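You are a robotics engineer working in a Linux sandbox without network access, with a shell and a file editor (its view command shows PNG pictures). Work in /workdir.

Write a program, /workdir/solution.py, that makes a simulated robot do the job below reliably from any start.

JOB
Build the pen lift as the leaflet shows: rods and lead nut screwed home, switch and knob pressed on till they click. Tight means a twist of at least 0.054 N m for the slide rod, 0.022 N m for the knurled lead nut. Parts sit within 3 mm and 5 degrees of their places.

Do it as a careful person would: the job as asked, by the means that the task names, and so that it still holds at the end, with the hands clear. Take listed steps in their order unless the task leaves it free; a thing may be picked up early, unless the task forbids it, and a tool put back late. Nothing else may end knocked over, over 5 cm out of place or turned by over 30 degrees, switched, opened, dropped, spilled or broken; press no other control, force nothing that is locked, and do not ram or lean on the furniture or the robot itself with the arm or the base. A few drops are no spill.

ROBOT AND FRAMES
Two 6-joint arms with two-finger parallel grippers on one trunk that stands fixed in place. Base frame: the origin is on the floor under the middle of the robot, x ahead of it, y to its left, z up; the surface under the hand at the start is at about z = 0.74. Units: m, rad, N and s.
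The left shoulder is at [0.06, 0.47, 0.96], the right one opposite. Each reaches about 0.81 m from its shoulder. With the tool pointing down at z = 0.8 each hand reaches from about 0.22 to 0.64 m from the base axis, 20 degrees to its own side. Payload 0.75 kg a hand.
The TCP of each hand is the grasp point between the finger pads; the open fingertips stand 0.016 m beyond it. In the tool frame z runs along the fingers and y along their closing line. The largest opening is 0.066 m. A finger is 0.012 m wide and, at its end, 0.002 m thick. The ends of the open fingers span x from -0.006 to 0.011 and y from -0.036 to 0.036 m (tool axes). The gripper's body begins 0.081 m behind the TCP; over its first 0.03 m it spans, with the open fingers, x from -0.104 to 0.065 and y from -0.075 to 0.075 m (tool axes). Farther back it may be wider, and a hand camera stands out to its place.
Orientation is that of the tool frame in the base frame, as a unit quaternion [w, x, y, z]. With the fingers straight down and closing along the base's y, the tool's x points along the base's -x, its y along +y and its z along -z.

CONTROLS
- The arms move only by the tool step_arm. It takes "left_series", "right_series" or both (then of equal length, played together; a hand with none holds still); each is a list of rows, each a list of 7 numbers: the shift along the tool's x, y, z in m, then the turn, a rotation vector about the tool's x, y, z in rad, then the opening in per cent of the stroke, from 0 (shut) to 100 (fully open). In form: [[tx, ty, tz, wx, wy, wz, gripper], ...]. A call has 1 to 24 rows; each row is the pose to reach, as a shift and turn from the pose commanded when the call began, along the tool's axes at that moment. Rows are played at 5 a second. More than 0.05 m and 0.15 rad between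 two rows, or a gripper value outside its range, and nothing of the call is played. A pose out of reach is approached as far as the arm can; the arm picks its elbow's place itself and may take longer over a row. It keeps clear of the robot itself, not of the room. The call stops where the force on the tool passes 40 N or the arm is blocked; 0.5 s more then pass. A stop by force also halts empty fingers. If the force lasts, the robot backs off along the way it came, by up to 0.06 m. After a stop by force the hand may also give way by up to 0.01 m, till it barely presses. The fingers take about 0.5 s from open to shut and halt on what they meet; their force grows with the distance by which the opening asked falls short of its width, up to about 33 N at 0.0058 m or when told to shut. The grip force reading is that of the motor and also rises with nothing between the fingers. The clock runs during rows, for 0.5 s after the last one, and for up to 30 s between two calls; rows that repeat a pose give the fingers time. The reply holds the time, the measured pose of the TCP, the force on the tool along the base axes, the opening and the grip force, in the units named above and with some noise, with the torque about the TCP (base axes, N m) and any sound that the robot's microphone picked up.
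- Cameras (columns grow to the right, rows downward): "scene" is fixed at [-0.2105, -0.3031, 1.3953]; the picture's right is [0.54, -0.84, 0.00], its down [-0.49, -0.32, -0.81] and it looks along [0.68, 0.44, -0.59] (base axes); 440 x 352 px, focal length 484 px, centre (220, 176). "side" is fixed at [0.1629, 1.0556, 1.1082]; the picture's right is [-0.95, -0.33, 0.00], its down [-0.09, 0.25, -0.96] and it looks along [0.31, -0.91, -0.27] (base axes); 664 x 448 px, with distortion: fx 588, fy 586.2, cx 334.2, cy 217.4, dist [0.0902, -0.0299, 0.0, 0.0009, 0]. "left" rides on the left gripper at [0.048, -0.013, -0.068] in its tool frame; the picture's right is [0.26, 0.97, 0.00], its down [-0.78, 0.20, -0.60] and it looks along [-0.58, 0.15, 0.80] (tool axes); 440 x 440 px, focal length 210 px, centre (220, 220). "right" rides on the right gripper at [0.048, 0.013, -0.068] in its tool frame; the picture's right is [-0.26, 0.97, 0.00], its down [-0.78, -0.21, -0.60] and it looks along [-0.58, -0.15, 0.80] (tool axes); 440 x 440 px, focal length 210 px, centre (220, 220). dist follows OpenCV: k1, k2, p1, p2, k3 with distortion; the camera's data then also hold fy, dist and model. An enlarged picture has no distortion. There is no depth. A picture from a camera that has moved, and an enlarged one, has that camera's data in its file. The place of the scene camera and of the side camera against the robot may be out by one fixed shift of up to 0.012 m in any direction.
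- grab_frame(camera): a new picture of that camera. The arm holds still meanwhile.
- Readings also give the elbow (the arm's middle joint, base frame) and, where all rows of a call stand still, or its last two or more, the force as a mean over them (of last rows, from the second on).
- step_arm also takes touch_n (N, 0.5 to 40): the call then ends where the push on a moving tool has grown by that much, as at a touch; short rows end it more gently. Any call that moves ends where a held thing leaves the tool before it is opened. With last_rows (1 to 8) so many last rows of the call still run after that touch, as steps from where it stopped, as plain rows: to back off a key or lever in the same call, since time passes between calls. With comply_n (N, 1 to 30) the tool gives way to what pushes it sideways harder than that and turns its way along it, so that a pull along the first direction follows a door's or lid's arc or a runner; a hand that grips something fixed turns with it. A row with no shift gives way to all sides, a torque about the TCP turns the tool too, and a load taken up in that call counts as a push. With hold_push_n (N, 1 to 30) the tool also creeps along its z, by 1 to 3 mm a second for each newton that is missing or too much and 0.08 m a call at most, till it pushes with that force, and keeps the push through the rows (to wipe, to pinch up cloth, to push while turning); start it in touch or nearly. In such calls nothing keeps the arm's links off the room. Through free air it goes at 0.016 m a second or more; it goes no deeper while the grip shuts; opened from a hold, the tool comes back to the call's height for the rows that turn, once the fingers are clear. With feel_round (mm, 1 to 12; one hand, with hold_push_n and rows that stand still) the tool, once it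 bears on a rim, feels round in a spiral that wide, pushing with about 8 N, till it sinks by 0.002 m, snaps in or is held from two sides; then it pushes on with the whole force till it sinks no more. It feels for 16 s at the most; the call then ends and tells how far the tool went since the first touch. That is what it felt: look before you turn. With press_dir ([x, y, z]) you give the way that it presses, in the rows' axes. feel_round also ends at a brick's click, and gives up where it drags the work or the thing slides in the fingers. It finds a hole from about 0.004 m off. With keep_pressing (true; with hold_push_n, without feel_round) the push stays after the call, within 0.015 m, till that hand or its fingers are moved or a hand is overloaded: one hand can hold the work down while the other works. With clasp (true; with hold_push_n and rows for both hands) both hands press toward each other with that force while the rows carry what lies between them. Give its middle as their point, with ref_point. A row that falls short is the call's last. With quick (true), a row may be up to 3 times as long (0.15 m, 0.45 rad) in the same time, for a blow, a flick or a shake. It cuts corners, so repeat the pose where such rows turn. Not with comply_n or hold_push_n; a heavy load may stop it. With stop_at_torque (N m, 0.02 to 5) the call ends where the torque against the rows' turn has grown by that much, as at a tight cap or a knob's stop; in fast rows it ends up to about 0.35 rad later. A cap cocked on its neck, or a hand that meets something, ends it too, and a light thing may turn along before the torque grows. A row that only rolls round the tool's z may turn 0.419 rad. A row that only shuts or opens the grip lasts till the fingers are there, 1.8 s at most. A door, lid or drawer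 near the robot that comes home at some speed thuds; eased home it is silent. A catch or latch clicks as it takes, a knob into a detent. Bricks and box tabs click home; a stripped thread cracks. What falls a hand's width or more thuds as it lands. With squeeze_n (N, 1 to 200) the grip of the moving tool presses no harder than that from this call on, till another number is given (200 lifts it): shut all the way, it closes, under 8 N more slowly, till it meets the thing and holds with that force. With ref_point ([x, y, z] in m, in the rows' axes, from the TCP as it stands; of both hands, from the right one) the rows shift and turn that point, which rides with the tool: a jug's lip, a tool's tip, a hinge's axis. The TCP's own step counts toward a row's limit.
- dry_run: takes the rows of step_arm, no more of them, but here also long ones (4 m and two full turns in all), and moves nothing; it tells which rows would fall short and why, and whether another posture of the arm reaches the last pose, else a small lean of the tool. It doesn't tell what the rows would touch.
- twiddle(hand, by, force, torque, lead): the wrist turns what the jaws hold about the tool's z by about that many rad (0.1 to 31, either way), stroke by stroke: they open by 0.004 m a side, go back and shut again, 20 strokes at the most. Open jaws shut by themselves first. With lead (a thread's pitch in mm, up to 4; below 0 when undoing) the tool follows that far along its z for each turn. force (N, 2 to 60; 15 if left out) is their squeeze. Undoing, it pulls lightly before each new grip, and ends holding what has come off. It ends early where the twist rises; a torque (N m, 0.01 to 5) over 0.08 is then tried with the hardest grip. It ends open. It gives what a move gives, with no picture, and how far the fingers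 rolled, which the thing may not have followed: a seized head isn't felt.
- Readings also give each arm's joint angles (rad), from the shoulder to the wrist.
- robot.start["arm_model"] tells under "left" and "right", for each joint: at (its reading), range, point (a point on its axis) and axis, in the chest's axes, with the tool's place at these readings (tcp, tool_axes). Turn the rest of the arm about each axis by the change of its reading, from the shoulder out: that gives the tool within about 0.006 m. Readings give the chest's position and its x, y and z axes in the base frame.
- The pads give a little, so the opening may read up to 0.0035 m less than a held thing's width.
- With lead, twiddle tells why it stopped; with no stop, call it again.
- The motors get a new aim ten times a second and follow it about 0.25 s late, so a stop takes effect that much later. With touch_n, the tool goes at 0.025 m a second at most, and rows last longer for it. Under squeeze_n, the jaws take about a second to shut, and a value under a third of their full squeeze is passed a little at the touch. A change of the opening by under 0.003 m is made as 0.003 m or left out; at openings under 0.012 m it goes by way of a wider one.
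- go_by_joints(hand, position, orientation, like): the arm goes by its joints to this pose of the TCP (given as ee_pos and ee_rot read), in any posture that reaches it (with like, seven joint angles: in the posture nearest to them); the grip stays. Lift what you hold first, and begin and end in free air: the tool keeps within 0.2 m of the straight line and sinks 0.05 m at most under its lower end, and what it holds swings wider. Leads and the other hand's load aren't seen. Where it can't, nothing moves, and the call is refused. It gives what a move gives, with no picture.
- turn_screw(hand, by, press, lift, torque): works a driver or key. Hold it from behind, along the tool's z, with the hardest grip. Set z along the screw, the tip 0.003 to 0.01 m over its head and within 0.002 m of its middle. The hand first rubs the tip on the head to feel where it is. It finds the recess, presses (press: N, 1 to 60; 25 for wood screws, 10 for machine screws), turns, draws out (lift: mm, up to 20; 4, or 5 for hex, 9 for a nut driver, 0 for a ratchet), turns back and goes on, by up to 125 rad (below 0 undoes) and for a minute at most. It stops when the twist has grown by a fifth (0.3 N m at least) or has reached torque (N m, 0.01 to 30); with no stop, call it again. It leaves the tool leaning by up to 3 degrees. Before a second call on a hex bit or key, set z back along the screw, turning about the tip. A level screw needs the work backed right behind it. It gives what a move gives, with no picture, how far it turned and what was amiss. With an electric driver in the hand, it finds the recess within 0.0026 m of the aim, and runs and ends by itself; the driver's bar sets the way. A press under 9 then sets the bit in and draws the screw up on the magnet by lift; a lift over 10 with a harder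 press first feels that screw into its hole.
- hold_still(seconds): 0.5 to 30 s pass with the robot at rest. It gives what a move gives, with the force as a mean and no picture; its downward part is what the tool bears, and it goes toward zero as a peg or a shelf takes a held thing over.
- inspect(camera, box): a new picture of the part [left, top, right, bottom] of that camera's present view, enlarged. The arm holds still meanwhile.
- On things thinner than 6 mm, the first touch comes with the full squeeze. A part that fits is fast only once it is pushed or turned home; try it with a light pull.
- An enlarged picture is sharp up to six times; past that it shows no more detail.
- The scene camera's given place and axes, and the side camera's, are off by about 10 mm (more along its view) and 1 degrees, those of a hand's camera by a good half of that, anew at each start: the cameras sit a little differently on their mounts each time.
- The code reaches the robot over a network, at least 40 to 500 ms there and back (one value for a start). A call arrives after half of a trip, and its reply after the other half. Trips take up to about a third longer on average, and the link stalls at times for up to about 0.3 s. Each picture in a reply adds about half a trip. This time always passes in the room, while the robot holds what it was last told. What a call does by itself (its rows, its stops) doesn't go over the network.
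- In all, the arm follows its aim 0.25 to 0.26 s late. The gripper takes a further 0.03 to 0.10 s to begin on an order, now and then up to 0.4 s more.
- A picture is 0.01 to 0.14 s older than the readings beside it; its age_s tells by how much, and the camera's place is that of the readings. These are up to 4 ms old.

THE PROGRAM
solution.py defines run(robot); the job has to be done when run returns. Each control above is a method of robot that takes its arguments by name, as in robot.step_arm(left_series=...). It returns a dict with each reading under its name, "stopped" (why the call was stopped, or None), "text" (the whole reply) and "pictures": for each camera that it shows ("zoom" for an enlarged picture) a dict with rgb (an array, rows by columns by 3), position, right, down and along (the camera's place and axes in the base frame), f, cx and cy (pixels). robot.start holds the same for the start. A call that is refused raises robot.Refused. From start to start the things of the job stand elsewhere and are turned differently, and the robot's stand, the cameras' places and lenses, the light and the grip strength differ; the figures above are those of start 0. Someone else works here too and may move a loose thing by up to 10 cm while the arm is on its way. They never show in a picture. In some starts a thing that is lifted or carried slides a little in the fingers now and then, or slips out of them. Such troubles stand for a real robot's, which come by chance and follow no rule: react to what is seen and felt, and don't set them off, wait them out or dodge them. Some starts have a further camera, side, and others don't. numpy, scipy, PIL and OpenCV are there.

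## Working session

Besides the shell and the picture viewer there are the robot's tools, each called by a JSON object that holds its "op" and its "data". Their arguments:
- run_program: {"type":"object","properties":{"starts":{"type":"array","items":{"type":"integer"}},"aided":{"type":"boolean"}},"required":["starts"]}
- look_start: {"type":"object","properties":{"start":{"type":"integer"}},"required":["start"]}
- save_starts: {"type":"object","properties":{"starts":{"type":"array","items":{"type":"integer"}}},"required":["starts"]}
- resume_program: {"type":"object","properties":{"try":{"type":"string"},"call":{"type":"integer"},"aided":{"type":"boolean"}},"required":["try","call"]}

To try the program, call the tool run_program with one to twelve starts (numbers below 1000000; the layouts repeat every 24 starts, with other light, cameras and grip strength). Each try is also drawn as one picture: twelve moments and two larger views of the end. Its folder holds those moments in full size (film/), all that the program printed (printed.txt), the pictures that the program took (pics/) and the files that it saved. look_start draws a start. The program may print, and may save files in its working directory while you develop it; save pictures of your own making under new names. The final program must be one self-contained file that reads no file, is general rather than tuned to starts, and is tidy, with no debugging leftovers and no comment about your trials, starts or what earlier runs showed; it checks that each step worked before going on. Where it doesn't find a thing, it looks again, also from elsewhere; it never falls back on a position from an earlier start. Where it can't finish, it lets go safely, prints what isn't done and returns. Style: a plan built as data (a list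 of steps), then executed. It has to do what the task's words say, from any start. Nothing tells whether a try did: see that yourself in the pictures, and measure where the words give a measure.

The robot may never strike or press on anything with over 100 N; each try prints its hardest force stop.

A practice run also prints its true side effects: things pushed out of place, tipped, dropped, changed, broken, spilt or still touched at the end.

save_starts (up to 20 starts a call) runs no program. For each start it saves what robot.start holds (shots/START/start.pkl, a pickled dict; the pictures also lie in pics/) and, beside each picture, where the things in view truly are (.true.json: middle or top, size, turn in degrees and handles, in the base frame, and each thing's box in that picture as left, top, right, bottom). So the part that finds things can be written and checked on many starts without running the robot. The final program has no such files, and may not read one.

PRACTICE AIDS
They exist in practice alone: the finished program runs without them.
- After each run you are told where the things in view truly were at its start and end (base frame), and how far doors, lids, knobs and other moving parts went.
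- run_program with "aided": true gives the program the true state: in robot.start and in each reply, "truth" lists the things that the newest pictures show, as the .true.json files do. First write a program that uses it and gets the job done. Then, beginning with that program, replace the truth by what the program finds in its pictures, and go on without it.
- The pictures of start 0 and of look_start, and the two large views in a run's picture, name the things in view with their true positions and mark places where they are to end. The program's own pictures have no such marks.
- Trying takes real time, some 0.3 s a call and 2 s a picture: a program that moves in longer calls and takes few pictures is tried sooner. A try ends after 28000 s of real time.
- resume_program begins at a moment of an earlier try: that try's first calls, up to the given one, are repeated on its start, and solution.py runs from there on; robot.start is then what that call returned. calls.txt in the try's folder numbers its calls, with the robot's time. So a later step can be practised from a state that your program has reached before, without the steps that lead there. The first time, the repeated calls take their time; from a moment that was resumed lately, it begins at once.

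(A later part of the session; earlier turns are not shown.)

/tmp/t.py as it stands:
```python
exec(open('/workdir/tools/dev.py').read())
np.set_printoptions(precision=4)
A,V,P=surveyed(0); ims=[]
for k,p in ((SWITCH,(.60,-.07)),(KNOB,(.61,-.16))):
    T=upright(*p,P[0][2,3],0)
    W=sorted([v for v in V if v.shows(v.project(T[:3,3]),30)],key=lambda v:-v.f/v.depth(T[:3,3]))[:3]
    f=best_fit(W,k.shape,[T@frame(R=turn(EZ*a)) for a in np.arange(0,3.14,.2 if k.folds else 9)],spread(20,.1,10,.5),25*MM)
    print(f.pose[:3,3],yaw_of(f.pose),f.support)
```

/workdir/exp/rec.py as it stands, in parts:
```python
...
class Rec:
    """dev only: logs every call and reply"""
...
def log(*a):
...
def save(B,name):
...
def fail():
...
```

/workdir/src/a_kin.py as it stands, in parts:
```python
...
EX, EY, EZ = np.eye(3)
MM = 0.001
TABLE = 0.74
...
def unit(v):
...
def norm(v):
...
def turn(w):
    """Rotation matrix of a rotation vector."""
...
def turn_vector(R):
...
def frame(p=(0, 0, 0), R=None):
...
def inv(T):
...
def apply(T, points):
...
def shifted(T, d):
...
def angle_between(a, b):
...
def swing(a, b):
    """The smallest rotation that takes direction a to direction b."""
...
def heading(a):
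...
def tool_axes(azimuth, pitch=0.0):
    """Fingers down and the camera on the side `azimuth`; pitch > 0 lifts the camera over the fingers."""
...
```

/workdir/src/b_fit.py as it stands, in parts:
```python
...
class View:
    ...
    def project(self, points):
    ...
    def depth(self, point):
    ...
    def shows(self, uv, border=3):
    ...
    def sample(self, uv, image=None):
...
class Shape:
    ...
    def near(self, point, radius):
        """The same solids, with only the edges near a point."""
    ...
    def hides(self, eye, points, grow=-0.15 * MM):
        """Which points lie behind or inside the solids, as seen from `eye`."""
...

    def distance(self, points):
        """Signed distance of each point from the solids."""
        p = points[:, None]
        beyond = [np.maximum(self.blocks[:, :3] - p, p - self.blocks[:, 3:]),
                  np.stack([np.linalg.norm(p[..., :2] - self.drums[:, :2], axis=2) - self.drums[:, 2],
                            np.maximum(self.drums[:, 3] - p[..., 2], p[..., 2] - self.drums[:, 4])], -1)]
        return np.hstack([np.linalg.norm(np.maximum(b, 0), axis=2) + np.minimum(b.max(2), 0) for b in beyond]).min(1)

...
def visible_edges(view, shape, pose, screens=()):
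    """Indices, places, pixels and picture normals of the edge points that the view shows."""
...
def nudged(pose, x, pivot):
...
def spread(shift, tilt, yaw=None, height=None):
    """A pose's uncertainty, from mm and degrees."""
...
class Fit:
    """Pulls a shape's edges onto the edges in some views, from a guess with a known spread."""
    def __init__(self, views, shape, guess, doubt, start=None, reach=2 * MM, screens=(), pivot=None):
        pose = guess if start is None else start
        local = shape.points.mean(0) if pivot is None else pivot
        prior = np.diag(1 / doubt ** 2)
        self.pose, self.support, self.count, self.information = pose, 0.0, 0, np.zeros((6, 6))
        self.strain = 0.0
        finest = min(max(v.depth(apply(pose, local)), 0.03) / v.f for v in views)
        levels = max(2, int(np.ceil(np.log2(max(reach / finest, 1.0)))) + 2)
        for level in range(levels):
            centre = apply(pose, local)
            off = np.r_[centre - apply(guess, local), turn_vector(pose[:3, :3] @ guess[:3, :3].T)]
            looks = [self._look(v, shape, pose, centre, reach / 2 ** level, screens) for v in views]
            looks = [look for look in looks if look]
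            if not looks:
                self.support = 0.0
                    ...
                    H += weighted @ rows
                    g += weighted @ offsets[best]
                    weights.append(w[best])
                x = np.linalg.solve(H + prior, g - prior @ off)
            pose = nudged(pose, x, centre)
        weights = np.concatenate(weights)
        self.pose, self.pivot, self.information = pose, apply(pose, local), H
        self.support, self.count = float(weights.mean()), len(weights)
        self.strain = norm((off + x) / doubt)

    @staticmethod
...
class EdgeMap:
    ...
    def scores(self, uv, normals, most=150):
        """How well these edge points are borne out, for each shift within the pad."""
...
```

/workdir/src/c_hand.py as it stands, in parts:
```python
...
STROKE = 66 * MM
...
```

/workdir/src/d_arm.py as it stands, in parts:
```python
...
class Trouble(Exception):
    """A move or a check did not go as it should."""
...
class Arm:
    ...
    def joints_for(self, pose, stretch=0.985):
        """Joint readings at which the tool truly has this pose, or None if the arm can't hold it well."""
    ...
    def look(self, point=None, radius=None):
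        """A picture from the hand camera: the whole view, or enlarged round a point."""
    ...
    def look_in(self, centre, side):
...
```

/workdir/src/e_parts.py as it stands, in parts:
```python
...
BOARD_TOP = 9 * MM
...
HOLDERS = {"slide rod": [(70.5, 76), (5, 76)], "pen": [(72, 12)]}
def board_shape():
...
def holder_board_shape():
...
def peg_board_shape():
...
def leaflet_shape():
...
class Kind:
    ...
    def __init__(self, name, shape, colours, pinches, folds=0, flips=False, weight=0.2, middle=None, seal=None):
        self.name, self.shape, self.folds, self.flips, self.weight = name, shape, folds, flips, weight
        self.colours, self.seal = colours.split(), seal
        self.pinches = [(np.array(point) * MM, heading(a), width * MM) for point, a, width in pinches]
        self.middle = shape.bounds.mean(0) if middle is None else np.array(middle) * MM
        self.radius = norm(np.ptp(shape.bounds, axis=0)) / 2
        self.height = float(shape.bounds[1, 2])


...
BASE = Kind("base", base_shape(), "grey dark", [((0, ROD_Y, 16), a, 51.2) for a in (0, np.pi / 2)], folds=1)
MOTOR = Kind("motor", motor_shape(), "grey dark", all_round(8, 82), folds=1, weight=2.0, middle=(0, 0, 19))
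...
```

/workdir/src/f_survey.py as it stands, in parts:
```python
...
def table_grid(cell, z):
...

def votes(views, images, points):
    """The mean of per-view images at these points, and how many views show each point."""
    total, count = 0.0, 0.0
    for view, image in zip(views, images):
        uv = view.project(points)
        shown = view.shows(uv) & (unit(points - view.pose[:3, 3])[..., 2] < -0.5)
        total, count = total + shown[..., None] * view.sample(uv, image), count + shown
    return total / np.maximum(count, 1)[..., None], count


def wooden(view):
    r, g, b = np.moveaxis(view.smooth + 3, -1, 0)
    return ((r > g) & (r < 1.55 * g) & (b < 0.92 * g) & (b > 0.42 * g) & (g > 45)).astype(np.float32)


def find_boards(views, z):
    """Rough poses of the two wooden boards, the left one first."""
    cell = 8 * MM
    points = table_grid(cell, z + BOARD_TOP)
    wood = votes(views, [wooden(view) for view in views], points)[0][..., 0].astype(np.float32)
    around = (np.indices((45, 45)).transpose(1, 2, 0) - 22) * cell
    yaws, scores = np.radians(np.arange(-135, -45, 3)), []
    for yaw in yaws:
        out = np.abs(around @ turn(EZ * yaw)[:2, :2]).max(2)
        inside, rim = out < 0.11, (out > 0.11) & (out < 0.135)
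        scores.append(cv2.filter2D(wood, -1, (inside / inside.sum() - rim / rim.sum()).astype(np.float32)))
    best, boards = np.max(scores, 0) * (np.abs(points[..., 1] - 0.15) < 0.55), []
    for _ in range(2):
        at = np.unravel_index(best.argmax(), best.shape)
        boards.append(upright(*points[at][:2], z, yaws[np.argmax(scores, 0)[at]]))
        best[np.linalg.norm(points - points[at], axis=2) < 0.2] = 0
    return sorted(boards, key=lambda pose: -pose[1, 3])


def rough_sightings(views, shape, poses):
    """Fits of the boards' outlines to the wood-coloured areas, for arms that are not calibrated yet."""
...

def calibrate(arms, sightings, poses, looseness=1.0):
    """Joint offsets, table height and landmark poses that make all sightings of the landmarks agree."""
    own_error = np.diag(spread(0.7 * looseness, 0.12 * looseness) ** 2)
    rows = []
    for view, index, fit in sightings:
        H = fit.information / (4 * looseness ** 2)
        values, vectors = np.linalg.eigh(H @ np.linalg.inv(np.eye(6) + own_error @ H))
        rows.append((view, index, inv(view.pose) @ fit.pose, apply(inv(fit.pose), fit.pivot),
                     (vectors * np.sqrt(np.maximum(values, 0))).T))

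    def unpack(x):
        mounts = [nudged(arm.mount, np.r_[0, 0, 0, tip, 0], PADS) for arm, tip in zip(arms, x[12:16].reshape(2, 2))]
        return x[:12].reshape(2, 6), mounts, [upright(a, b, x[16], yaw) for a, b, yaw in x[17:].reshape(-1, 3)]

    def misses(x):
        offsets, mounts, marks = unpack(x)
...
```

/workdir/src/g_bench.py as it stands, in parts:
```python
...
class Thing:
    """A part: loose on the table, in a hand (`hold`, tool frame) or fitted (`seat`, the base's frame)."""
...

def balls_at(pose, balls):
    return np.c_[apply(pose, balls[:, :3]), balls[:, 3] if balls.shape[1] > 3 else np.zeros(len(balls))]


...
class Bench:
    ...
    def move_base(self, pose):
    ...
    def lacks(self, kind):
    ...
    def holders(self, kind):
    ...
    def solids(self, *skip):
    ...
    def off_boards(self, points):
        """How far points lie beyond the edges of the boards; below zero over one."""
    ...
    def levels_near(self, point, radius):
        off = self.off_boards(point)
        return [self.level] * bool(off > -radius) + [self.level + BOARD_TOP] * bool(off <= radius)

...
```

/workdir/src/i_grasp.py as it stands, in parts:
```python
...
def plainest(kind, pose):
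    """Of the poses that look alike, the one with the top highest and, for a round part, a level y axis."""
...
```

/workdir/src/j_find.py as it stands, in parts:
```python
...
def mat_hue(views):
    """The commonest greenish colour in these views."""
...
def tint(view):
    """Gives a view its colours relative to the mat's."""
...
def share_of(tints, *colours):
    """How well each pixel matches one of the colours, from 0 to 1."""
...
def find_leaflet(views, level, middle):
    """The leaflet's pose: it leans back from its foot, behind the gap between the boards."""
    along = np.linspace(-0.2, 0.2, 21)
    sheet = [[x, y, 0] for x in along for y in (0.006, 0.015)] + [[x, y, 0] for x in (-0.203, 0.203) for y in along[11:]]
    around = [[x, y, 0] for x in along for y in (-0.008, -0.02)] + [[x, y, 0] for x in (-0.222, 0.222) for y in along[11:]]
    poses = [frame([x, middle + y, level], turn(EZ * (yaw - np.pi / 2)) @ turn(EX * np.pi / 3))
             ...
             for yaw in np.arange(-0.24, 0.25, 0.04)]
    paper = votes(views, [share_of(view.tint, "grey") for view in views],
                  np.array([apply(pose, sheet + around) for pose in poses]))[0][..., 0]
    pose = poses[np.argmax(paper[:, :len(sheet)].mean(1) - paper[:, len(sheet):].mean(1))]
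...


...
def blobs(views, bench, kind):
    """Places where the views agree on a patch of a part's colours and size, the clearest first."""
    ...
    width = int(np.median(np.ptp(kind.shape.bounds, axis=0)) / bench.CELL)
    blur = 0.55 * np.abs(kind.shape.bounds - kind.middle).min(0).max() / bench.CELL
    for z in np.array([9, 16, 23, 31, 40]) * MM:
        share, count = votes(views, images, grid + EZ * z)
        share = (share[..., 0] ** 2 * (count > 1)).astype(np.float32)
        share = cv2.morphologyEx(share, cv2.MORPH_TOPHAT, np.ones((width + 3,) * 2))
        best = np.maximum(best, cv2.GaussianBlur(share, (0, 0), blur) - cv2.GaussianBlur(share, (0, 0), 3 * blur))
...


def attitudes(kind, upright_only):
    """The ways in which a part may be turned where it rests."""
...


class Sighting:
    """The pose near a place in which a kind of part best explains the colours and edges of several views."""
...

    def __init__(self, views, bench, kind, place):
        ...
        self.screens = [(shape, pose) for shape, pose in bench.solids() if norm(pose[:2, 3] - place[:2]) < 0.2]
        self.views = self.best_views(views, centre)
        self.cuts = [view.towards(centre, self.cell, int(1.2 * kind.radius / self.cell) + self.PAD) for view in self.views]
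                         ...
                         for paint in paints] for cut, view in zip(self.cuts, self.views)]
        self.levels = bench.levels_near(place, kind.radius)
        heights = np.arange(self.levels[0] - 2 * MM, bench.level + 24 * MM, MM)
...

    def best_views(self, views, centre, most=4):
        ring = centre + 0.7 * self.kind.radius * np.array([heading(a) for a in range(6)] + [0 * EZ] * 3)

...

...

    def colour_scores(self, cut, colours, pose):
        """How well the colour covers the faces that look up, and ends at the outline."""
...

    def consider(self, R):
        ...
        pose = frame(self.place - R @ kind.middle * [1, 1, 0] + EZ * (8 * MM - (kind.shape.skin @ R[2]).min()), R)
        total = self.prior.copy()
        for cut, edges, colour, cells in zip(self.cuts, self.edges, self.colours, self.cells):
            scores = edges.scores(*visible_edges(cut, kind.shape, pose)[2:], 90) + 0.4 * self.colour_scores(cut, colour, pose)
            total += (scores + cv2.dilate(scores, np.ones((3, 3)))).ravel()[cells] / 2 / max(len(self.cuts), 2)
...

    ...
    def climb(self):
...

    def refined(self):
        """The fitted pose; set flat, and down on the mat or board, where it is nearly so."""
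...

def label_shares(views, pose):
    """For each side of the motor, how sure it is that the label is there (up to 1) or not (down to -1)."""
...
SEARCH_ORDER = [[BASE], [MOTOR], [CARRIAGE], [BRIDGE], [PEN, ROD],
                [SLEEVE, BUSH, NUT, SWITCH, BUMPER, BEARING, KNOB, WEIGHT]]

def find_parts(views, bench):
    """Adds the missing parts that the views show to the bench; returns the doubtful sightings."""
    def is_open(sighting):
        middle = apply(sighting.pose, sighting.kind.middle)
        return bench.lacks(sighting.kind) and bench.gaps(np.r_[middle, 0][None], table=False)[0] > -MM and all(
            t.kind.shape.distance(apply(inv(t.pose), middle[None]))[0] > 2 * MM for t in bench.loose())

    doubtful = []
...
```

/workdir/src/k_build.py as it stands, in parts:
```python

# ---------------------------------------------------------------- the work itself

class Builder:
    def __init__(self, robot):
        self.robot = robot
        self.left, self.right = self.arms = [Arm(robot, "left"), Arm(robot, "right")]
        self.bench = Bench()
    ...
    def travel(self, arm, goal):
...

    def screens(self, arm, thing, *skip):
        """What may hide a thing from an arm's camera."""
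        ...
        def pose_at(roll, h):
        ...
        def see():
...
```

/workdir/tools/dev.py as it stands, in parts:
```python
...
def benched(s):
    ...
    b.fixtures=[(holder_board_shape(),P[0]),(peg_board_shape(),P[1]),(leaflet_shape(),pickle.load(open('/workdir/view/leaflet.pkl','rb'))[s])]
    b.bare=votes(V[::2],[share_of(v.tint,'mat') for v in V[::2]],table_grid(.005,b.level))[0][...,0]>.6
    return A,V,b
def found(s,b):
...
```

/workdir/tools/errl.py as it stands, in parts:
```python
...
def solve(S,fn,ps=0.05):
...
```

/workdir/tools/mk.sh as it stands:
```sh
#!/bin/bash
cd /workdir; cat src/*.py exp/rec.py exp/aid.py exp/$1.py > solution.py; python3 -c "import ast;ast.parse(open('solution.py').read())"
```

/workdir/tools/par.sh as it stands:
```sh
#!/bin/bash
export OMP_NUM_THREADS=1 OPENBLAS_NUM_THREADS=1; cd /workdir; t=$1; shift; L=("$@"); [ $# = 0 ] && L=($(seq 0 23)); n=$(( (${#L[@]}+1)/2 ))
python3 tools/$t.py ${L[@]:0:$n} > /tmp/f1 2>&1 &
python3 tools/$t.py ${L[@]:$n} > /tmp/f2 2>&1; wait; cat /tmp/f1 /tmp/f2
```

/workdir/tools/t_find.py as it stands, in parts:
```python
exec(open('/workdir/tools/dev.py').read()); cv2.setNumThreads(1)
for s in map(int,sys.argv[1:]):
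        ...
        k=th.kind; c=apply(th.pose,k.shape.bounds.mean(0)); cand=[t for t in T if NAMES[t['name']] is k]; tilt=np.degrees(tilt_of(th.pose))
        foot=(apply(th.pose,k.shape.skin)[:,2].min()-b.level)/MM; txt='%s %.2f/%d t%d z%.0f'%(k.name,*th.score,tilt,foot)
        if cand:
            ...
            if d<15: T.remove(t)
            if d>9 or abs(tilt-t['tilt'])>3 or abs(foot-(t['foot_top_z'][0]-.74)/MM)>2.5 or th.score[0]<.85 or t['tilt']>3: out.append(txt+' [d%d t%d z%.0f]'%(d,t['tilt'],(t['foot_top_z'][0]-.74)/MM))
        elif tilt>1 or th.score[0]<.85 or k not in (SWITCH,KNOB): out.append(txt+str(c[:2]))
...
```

View /workdir/view/m.png

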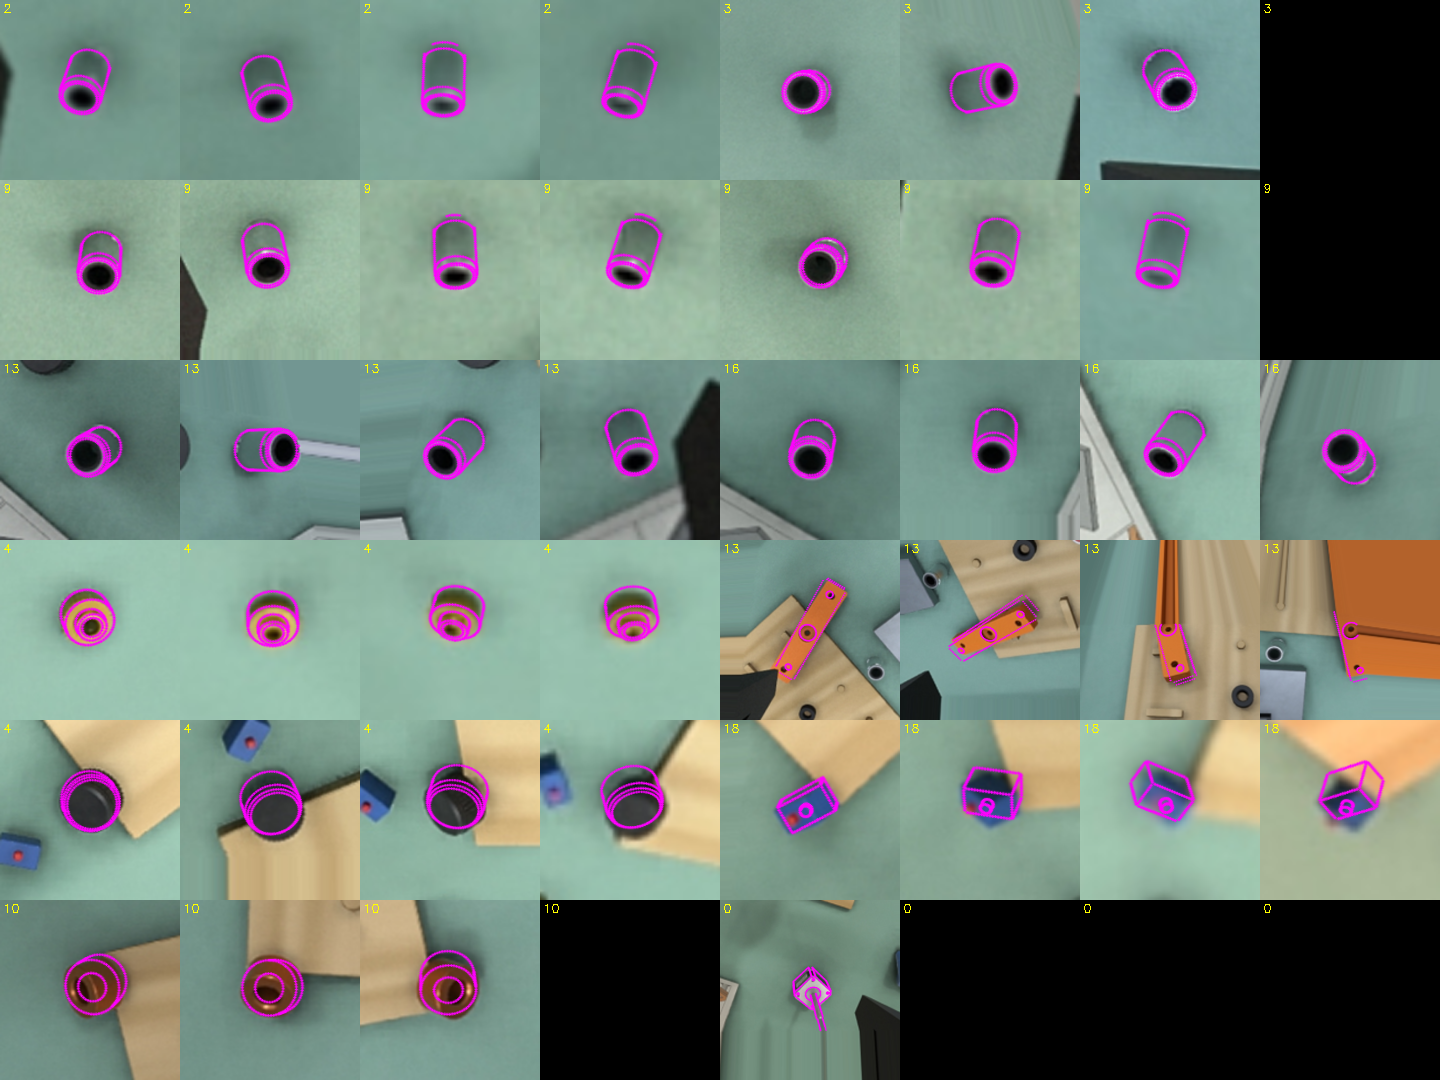

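```bash
cd /workdir; python3 - <<'EOF'
p='/workdir/src/f_survey.py'; s=open(p).read()
a=s.index('def votes'); b=s.index('def wooden')
s=s[:a]+'''def votes(views, images, points):
    """The mean of one image per view at these points; the sharper a view is there, the more it counts."""
    total, count = 0.0, 0.02
    for view, image in zip(views, images):
        uv, rays = view.project(points), points - view.pose[:3, 3]
        distance = np.linalg.norm(rays, axis=-1)
        weight = (view.shows(uv) & (rays[..., 2] < -0.5 * distance)) * np.minimum(view.f * MM / distance, 1) ** 2
        total, count = total + weight * view.sample(uv, image)[..., 0], count + weight
    return (total / count).astype(np.float32)


'''+s[b:]
s=s.replace("points)[0][..., 0].astype(np.float32)","points)")
s=s.replace('''def calibrate(''','''def fine_sightings(views, shapes, poses, error):
    """Fits of the landmarks' edges, which lie up to `error` mm from where they are expected."""
    fits = [(view, index, Fit([view], shape, pose, spread(error, error / 6), reach=error * MM))
            for view in views for index, (shape, pose) in enumerate(zip(shapes, poses))]
    return [found for found in fits if found[2].count > 40 and found[2].support > 0.4]


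def calibrate(''')
s=s.replace('''    own_error = np.diag(spread(0.7 * looseness, 0.12 * looseness) ** 2)
''','').replace('''        H = fit.information / (4 * looseness ** 2)
        values, vectors = np.linalg.eigh(H @ np.linalg.inv(np.eye(6) + own_error @ H))
''','''        values, vectors = np.linalg.eigh(fit.weight(spread(0.7, 0.12)) / looseness ** 2)
''')
open(p,'w').write(s)

p='/workdir/src/b_fit.py'; s=open(p).read()
s=s.replace('''        self.strain = 0.0
''','''        self.pivot = apply(pose, local)
''').replace('''        self.strain = norm((off + x) / doubt)
''','''
    def weight(self, error):
        """What the fit tells of the pose, if the camera's own pose is out by this spread."""
        return self.information @ np.linalg.inv(4 * np.eye(6) + np.diag(error ** 2) @ self.information)
''')
s+='''

def joint_fit(views, shape, pose, screens=()):
    """The pose that views with slightly wrong camera places agree on, and the evidence for it."""
    for reach in (1.5 * MM, 0.8 * MM, 0.8 * MM):
        fits = [Fit([view], shape, pose, spread(1.5, 3 * reach / MM), reach=reach, screens=screens) for view in views]
        pivot = apply(pose, shape.points.mean(0))
        weights = [fit.support * fit.weight(spread(1, 0.5)) for fit in fits]
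        pull = sum(weight @ np.r_[fit.pivot - pivot, turn_vector(fit.pose[:3, :3] @ pose[:3, :3].T)]
                   for weight, fit in zip(weights, fits))
        pose = nudged(pose, np.linalg.solve(sum(weights) + np.diag(spread(5, 10) ** -2), pull), pivot)
    return pose, sum(fit.count * (fit.support - 0.25) for fit in fits)
'''
open(p,'w').write(s)

p='/workdir/src/j_find.py'; s=open(p).read()
s=s.replace("for pose in poses]))[0][..., 0]","for pose in poses]))")
s=s.replace('''        share, count = votes(views, images, grid + EZ * z)
        share = (share[..., 0] ** 2 * (count > 1)).astype(np.float32)
        share = cv2.morphologyEx(share, cv2''','''        share = cv2.morphologyEx(votes(views, images, grid + EZ * z) ** 2, cv2''')
a=s.index('    def best_views'); b=s.index('    def colour_scores')
s=s[:a]+s[b:]
s=s.replace('''class Sighting:''','''def best_views(views, centre, radius, screens, most):
    """The views that show a place sharply, wholly and from different sides."""
    ring = centre + radius * np.array([heading(a) for a in range(6)] + [0 * EZ] * 3)
    merits, sides = [], unit(np.array([view.pose[:3, 3] for view in views]) - centre)
    for view, side in zip(views, sides):
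        shown = view.shows(view.project(ring))
        for shape, at in screens if shown.any() else ():
            shown &= ~shape.hides(apply(inv(at), view.pose[:3, 3]), apply(inv(at), ring + 0.012 * side))
        merits.append(shown.mean() ** 3 * min(view.f * MM / max(view.depth(centre), 0.05), 3) * side[2] ** 2)
    merits, chosen = np.array(merits), []
    while len(chosen) < most and merits.max() > 0.05 + 0.15 * (len(chosen) > 1) * (chosen and chosen[0][0] or 0):
        i = merits.argmax()
        chosen.append((merits[i], views[i]))
        merits *= np.minimum(np.linalg.norm(sides - sides[i], axis=1) / 0.5, 1)
    return [view for _, view in chosen]


class Sighting:''').replace("self.best_views(views, centre)","best_views(views, centre, 0.7 * kind.span, self.screens, 4)")
s=s.replace("0.55 * np.abs(kind.shape.bounds - kind.middle).min(0).max() / bench.CELL","0.55 * kind.span / bench.CELL")
s=s.replace("edges.scores(*visible_edges(cut, kind.shape, pose)[2:], 90) + 0.4 *","edges.scores(*visible_edges(cut, kind.shape, pose)[2:], 90) + kind.bonus + 0.4 *")
a=s.index('    def refined'); b=s.index('def label_shares')
s=s[:a]+'''    def refined(self, bench):
        """The fitted pose; set flat and down on the mat or board, unless the part leans on something."""
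        kind = self.kind
        pose, evidence = joint_fit(self.views, kind.shape, self.pose, self.screens)
        if not kind.flips and kind.height < 0.02:
            over = nudged(pose, np.r_[0, 0, 0, pose[:3, 1] * np.pi], apply(pose, kind.middle))
            over, rival = joint_fit(self.views, kind.shape, over, self.screens)
            self.flip = round(evidence), round(rival), round(pose[2, 2], 1)  #D
            pose = over if rival * (1 + 0.04 * over[2, 2]) > evidence else pose
        up, middle = pose[2, :3], apply(pose, kind.middle)
        face = up * (np.abs(up) == np.abs(up).max()) if kind.folds or abs(up[2]) > 0.7 else up * [1, 1, 0]
        propped = abs(bench.off_boards(middle)) < kind.radius
        self.raw = np.degrees(angle_between(up, face))  #D
        if angle_between(up, face) * min(kind.radius, 0.06) < (2 if propped else 3) * MM:
            pose = nudged(pose, np.r_[0, 0, 0, turn_vector(swing(pose[:3, :3] @ face, EZ))], middle)
        afloat = min((apply(pose, kind.shape.skin)[:, 2].min() - level for level in self.levels), key=abs)
        return plainest(kind, shifted(pose, -EZ * afloat * (afloat < 2.8 * MM)))


'''+s[b:]
a=s.index('def find_parts')
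s=s[:a]+'''def find_parts(views, bench, order=SEARCH_ORDER):
    """Adds the missing parts that the views show to the bench; returns the doubtful ones."""
    def is_open(sighting):
        middle = apply(sighting.pose, sighting.kind.middle[None])
        return bench.lacks(sighting.kind) and all(t.kind.shape.distance(apply(inv(t.pose), middle))[0] > MM
                                                  for t in bench.things if t.hold is None)

    doubtful = []
    for kinds in order:
        for sure, enough in ((True, 0.9), (False, 0.76)):
            sightings = [Sighting(views, bench, kind, place) for kind in kinds if bench.lacks(kind) for place in
                         [*(bench.holders(kind) - EZ * BOARD_TOP), *blobs(views, bench, kind)[:12 if sure else 4]]]
            sightings = [s.search(upright=True) if sure else s.search(upright=True).search(upright=False).climb()
                         for s in sightings if s.views]
            sightings.sort(key=lambda s: -s.score)
            for sighting in sightings:
                if sighting.score > enough and is_open(sighting):
                    if sure and sighting.kind.radius < 0.03:
                        sighting.search(upright=False)
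                    bench.things.append(Thing(sighting.kind, sighting.climb().refined(bench)))
                    bench.things[-1].score = sighting.score, len(sighting.views), sighting.raw, getattr(sighting, "flip", "")  #D
        for kind in kinds:
            doubtful += [Thing(kind, s.pose) for s in sightings if s.kind is kind and s.score > 0.45 and is_open(s)][:2]
    return doubtful
'''
s=s.replace("upright_only","upright")
s=s.replace("        total = self.prior.copy()\n","        total = self.prior + 0.03 * (R[2, 2] > 0.999)\n")
open(p,'w').write(s)

p='/workdir/src/e_parts.py'; s=open(p).read()
s=s.replace('''        self.height = float''','''        self.span = np.abs(shape.bounds - self.middle).min(0).max()
        self.bonus = 0.22 * (name in HOLDERS)
        self.height = float''')
open(p,'w').write(s)

p='/workdir/src/k_build.py'; s=open(p).read()
a=s.index('    def screens(')
head=s[:a]; s='\n\n# ---------------------------------------------------------------- the work itself\n\nclass Builder(Surveyor):\n'+s[a:]
open('/workdir/src/m_build.py','w').write(s)
head=head.replace("the work itself","looking over the table").replace("class Builder:",'''# For each hand: the point of the table it points at, its turn about itself and its lean to the side.
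VANTAGES = {
    "right": [(0.33, -0.32, 0, 0), (0.55, -0.32, 1.0, 0), (0.66, -0.24, -0.3, 0), (0.57, -0.1, -1.0, 0),
              (0.35, -0.1, -2.2, 0.3), (0.42, -0.12, -0.7, -0.3), (0.45, 0.08, 0.8, 0), (0.42, -0.1, 2.3, 0.2)],
    "left": [(0.35, 0.1, 0, 0), (0.56, 0.1, 1.0, 0), (0.57, 0.3, -1.0, 0), (0.35, 0.3, -2.2, 0.3),
             (0.35, 0.5, -1.2, -0.3), (0.58, 0.48, 0, 0), (0.68, 0.52, -0.8, 0), (0.55, 0.66, 1.2, 0),
             (0.42, 0.42, 2.4, 0.3), (0.45, 0.2, 2.2, -0.3)],
}


def vantage(arm, x, y, roll, side):
    """A tool pose high over the table that points at a spot, leaning outward as far as the reach demands."""
    spot = np.array([x, y, TABLE])
    out = np.arctan2(*(spot - arm.kin.shoulder)[1::-1])
    for lean in np.arange(0, 1.2, 0.05):
        R = turn(heading(out) * side - heading(out + np.pi / 2) * lean) @ tool_axes(out + np.pi + roll)
        pose = frame(spot - R[:, 2] * max(0.25, 0.245 / -R[2, 2]), R)
        if arm.joints_for(pose, 0.96) is not None:
            break
    return pose


class Surveyor:
    """Moves the arms about and keeps the bench up to date with what their cameras see."""
''')
head+='''    def overview(self, near=None):
        """Views of the whole table, or of the part of it round a point."""
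        views = []
        for arm in (self.right, self.left):
            for x, y, roll, side in VANTAGES[arm.hand]:
                if near is None or norm(near[:2] - [x, y]) < 0.22:
                    arm.opening = STROKE
                    self.travel(arm, vantage(arm, x, y, roll, side))
                    size = arm.whole.size[0]
                    views += [arm.look(), arm.look_in((size / 2, size / 4), size / 2) if near is None else arm.look(near, 0.13)]
        return views

    def close_ups(self, things):
        """Enlarged views of each of these things from several sides."""
        lenses, views = [], []
        for arm in (self.left, self.right):
            for spot in VANTAGES[arm.hand][::-1]:
                lenses.append(arm.lens(vantage(arm, *spot)))
                lenses[-1].arm, lenses[-1].things = arm, []
        for thing in things:
            most = 5 if thing.kind is MOTOR else 2 if thing.kind.span > 0.05 else 3
            for lens in best_views(lenses, thing.middle, thing.kind.span + 5 * MM, self.bench.solids(thing), most):
                lens.things.append(thing)
        for lens in lenses:
            if lens.things:
                lens.arm.opening = STROKE
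                self.travel(lens.arm, lens.pose @ inv(lens.arm.mount))
                views += [tint(lens.arm.look(thing.middle, thing.kind.span + 25 * MM)) for thing in lens.things]
        return views

    def search(self, views):
        """Finds the missing parts in these views, and makes sure of each one from close by."""
        bench, examined = self.bench, []
        for last in (False, False, True):
            known = list(bench.things)
            new = find_parts(views, bench) + bench.things[len(known):]
            log("found", [(t.kind.name, getattr(t, "score", None)) for t in new])  #D
            new = [t for t in new if all(norm(t.middle - place) > 0.015 for place in examined)]
            if last or not new:
                break
            examined += [t.middle for t in new]
            views = views + self.close_ups(new)
            bench.things = [t for t in bench.things if t not in new]
        return views

    def survey(self):
        """Calibrates both arms on the boards and the base, and finds the leaflet and the parts."""
        bench, views = self.bench, self.overview()
        wholes, board = views[::2], board_shape()

        def recalibrate(sightings, marks, looseness=1.0):
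            marks, disagreement = calibrate(self.arms, sightings, marks, looseness)
            log("calibrated", len(sightings), disagreement, self.left.offsets * 1e3, self.right.offsets * 1e3)  #D
            for view in views:
                view.pose = view.arm.pose_at(view.q) @ view.arm.mount
            bench.level = marks[0][2, 3]
            bench.fixtures[:2] = zip((holder_board_shape(), peg_board_shape()), marks)
            return marks

        for arm in self.arms:
            arm.mat = mat_hue([view for view in views if view.arm is arm])
        views = [tint(view) for view in views]
        marks = find_boards(wholes, TABLE)
        marks = recalibrate(rough_sightings(wholes, board, marks), marks, 4)
        for error in (5, 3):
            marks = recalibrate(fine_sightings(views, [board, board], marks, error), marks)
        bench.fixtures.append((leaflet_shape(), find_leaflet(wholes, bench.level, (marks[0] + marks[1])[1, 3] / 2)))
        bench.bare = votes(wholes, [share_of(view.tint, "mat") for view in wholes],
                           table_grid(bench.CELL, bench.level)) > 0.6
        find_parts(views, bench, [[BASE]])
        if bench.lacks(BASE):
            raise Trouble("the base is not to be seen")
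        bench.base = bench.things[0]
        bench.base.seat = np.eye(4)
        marks.append(bench.base.pose)
        bench.move_base(recalibrate(fine_sightings(views, [board, board, BASE.shape], marks, 3), marks)[2])
        self.search(views)
'''
import os; os.remove(p); open('/workdir/src/k_look.py','w').write(head)
p='/workdir/tools/dev.py'; s=open(p).read(); s=s.replace("[0][...,0]>.6",">.6"); open(p,'w').write(s)
p='/workdir/tools/t_find.py'; s=open(p).read(); s=s.replace("%.2f/%d t%d","%.2f/%d r%d %s t%d").replace("d>9 or","d>15 or").replace(" or t['tilt']>3",""); open(p,'w').write(s)
EOF
tools/par.sh t_find 0 3 4 5 9 10 13 18 21 23
```

```text
Traceback (most recent call last):
  File "/workdir/tools/t_find.py", line 12, in <module>
    miss=[k.name+str([(round(x.score,2),x.place[:2].round(2).tolist()) for x in D if x.kind is k][:2]) for g in SEARCH_ORDER for k in g if b.lacks(k)]
                             ^^^^^^^
AttributeError: 'Thing' object has no attribute 'score'
10 31s slide rod 0.97/3 r5  t5 z-0 [d4 t0 z9] | red bearing 1.00/4 r18  t18 z9 [d3 t0 z14] | weight 1.05/3 r40  t40 z-0 [d2 t39 z-3] | linear bearing 0.83/3 r4  t90 z-0 [d4 t90 z-2] 
Traceback (most recent call last):
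  File "/workdir/tools/t_find.py", line 12, in <module>
    miss=[k.name+str([(round(x.score,2),x.place[:2].round(2).tolist()) for x in D if x.kind is k][:2]) for g in SEARCH_ORDER for k in g if b.lacks(k)]
                             ^^^^^^^
AttributeError: 'Thing' object has no attribute 'score'
```

```bash
cd /workdir; sed -i 's/(round(x.score,2),x.place\[:2\].round(2).tolist())/x.middle[:2].round(2).tolist()/' tools/t_find.py
python3 - <<'EOF'
p='/workdir/src/g_bench.py'; s=open(p).read()
s=s.replace('''        off = self.off_boards(point)
        return [self.level] * bool(off > -radius) + [self.level + BOARD_TOP] * bool(off <= radius)''','''        """The heights at which a part may rest here: on the mat, a board, its pegs or the base plate."""
        off = self.off_boards(point)
        on_base = self.base is not None and self.base.distance(point) < radius
        return self.level + np.array([0, BOARD_TOP, 14 * MM])[[off > -radius, off < radius, off < 0 or on_base]]''')
s=s.replace('''def balls_at''','''    def distance(self, point):
        return self.kind.shape.distance(apply(inv(self.pose), point[None]))[0]


def balls_at''').replace("middle)\n\n\n    def distance","middle)\n\n    def distance")
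open(p,'w').write(s)
p='/workdir/src/j_find.py'; s=open(p).read()
s=s.replace("bench.levels_near(place, kind.radius)","bench.levels_near(place, 0.02 if kind.name in HOLDERS else kind.radius)")
a=s.index("        middle = apply(sighting.pose, sighting.kind.middle[None])"); b=s.index("    doubtful = []")
s=s[:a]+'''        middle = apply(sighting.pose, sighting.kind.middle)
        return bench.lacks(sighting.kind) and all(t.distance(middle) > MM for t in bench.things if t.hold is None)

'''+s[b:]
open(p,'w').write(s)
EOF
tools/par.sh t_find 0 3 4 5 9 10 13 18 21 23
cat > exp/e14.py <<'EOF'
def run(robot):
    robot=Rec(robot); B=Builder(robot)
    try: B.survey(); save(B,'0')
    except Exception: fail()
    log('cpu',time.process_time())
EOF
tools/mk.sh e14
```

```text
0 28s slide rod 0.96/3 r5  t5 z9 [d3 t0 z9] MISS motor[[0.67, 0.55], [0.43, 0.46]] ('lead screw motor', [0.67, 0.546], 0)
3 30s slide rod 0.96/2 r10  t10 z3 [d387 t0 z9] | red bearing 1.14/3 r4  t0 z9 [d4 t0 z14] | linear bearing 0.94/4 r17  t17 z-0 [d3 t0 z0] MISS linear bearing[] ('linear bearing', [0.302, 0.085], 0) ('slide rod', [0.529, 0.401], 0)
4 24s motor 1.00/3 r0  t0 z0 [d15 t0 z0] | knob 1.06/3 r35 (344, 243, np.float64(0.8)) t35 z-0[ 0.54 -0.14]  ('lead screw motor', [0.465, 0.615], 0)
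5 34s bridge 1.23/3 r1 (513, 403, np.float64(1.0)) t0 z19 [d4 t2 z16] | slide rod 1.06/2 r5  t5 z9 [d12 t0 z9] | linear bearing 0.96/4 r15  t15 z-0 [d7 t0 z0] MISS bumper[] ('rubber bumper', [0.462, -0.109], 0)
9 22s slide rod 0.97/4 r3  t3 z9 [d9 t0 z9] 
10 27s slide rod 0.97/3 r3  t3 z9 [d1 t0 z9] | weight 1.05/3 r40  t40 z-0 [d2 t39 z-3] | linear bearing 0.83/3 r4  t90 z-0 [d4 t90 z-2] 
13 29s slide rod 1.07/2 r11  t11 z14 [d18 t0 z9] | slide rod 0.90/3 r4  t4 z9 [d7 t0 z9]  ('slide rod', [0.46, 0.417], 0)
18 31s pen 0.99/2 r0  t0 z14 [d5 t0 z9] | bumper 1.03/4 r39  t39 z-0 [d4 t36 z-2] | switch 0.84/3 r35 (208, 169, np.float64(0.8)) t35 z0[ 0.5  -0.19] MISS linear bearing[[0.69, 0.39]] ('linear bearing', [0.572, -0.166], 0)
21 31s linear bearing 0.84/2 r9  t9 z-0 [d3 t0 z0] 
23 23s lead nut 1.05/2 r17 (133, 164, np.float64(-1.0)) t17 z-0 [d1 t0 z0] | knob 1.06/3 r35 (157, 148, np.float64(0.8)) t35 z-0[0.57 0.05] 
```

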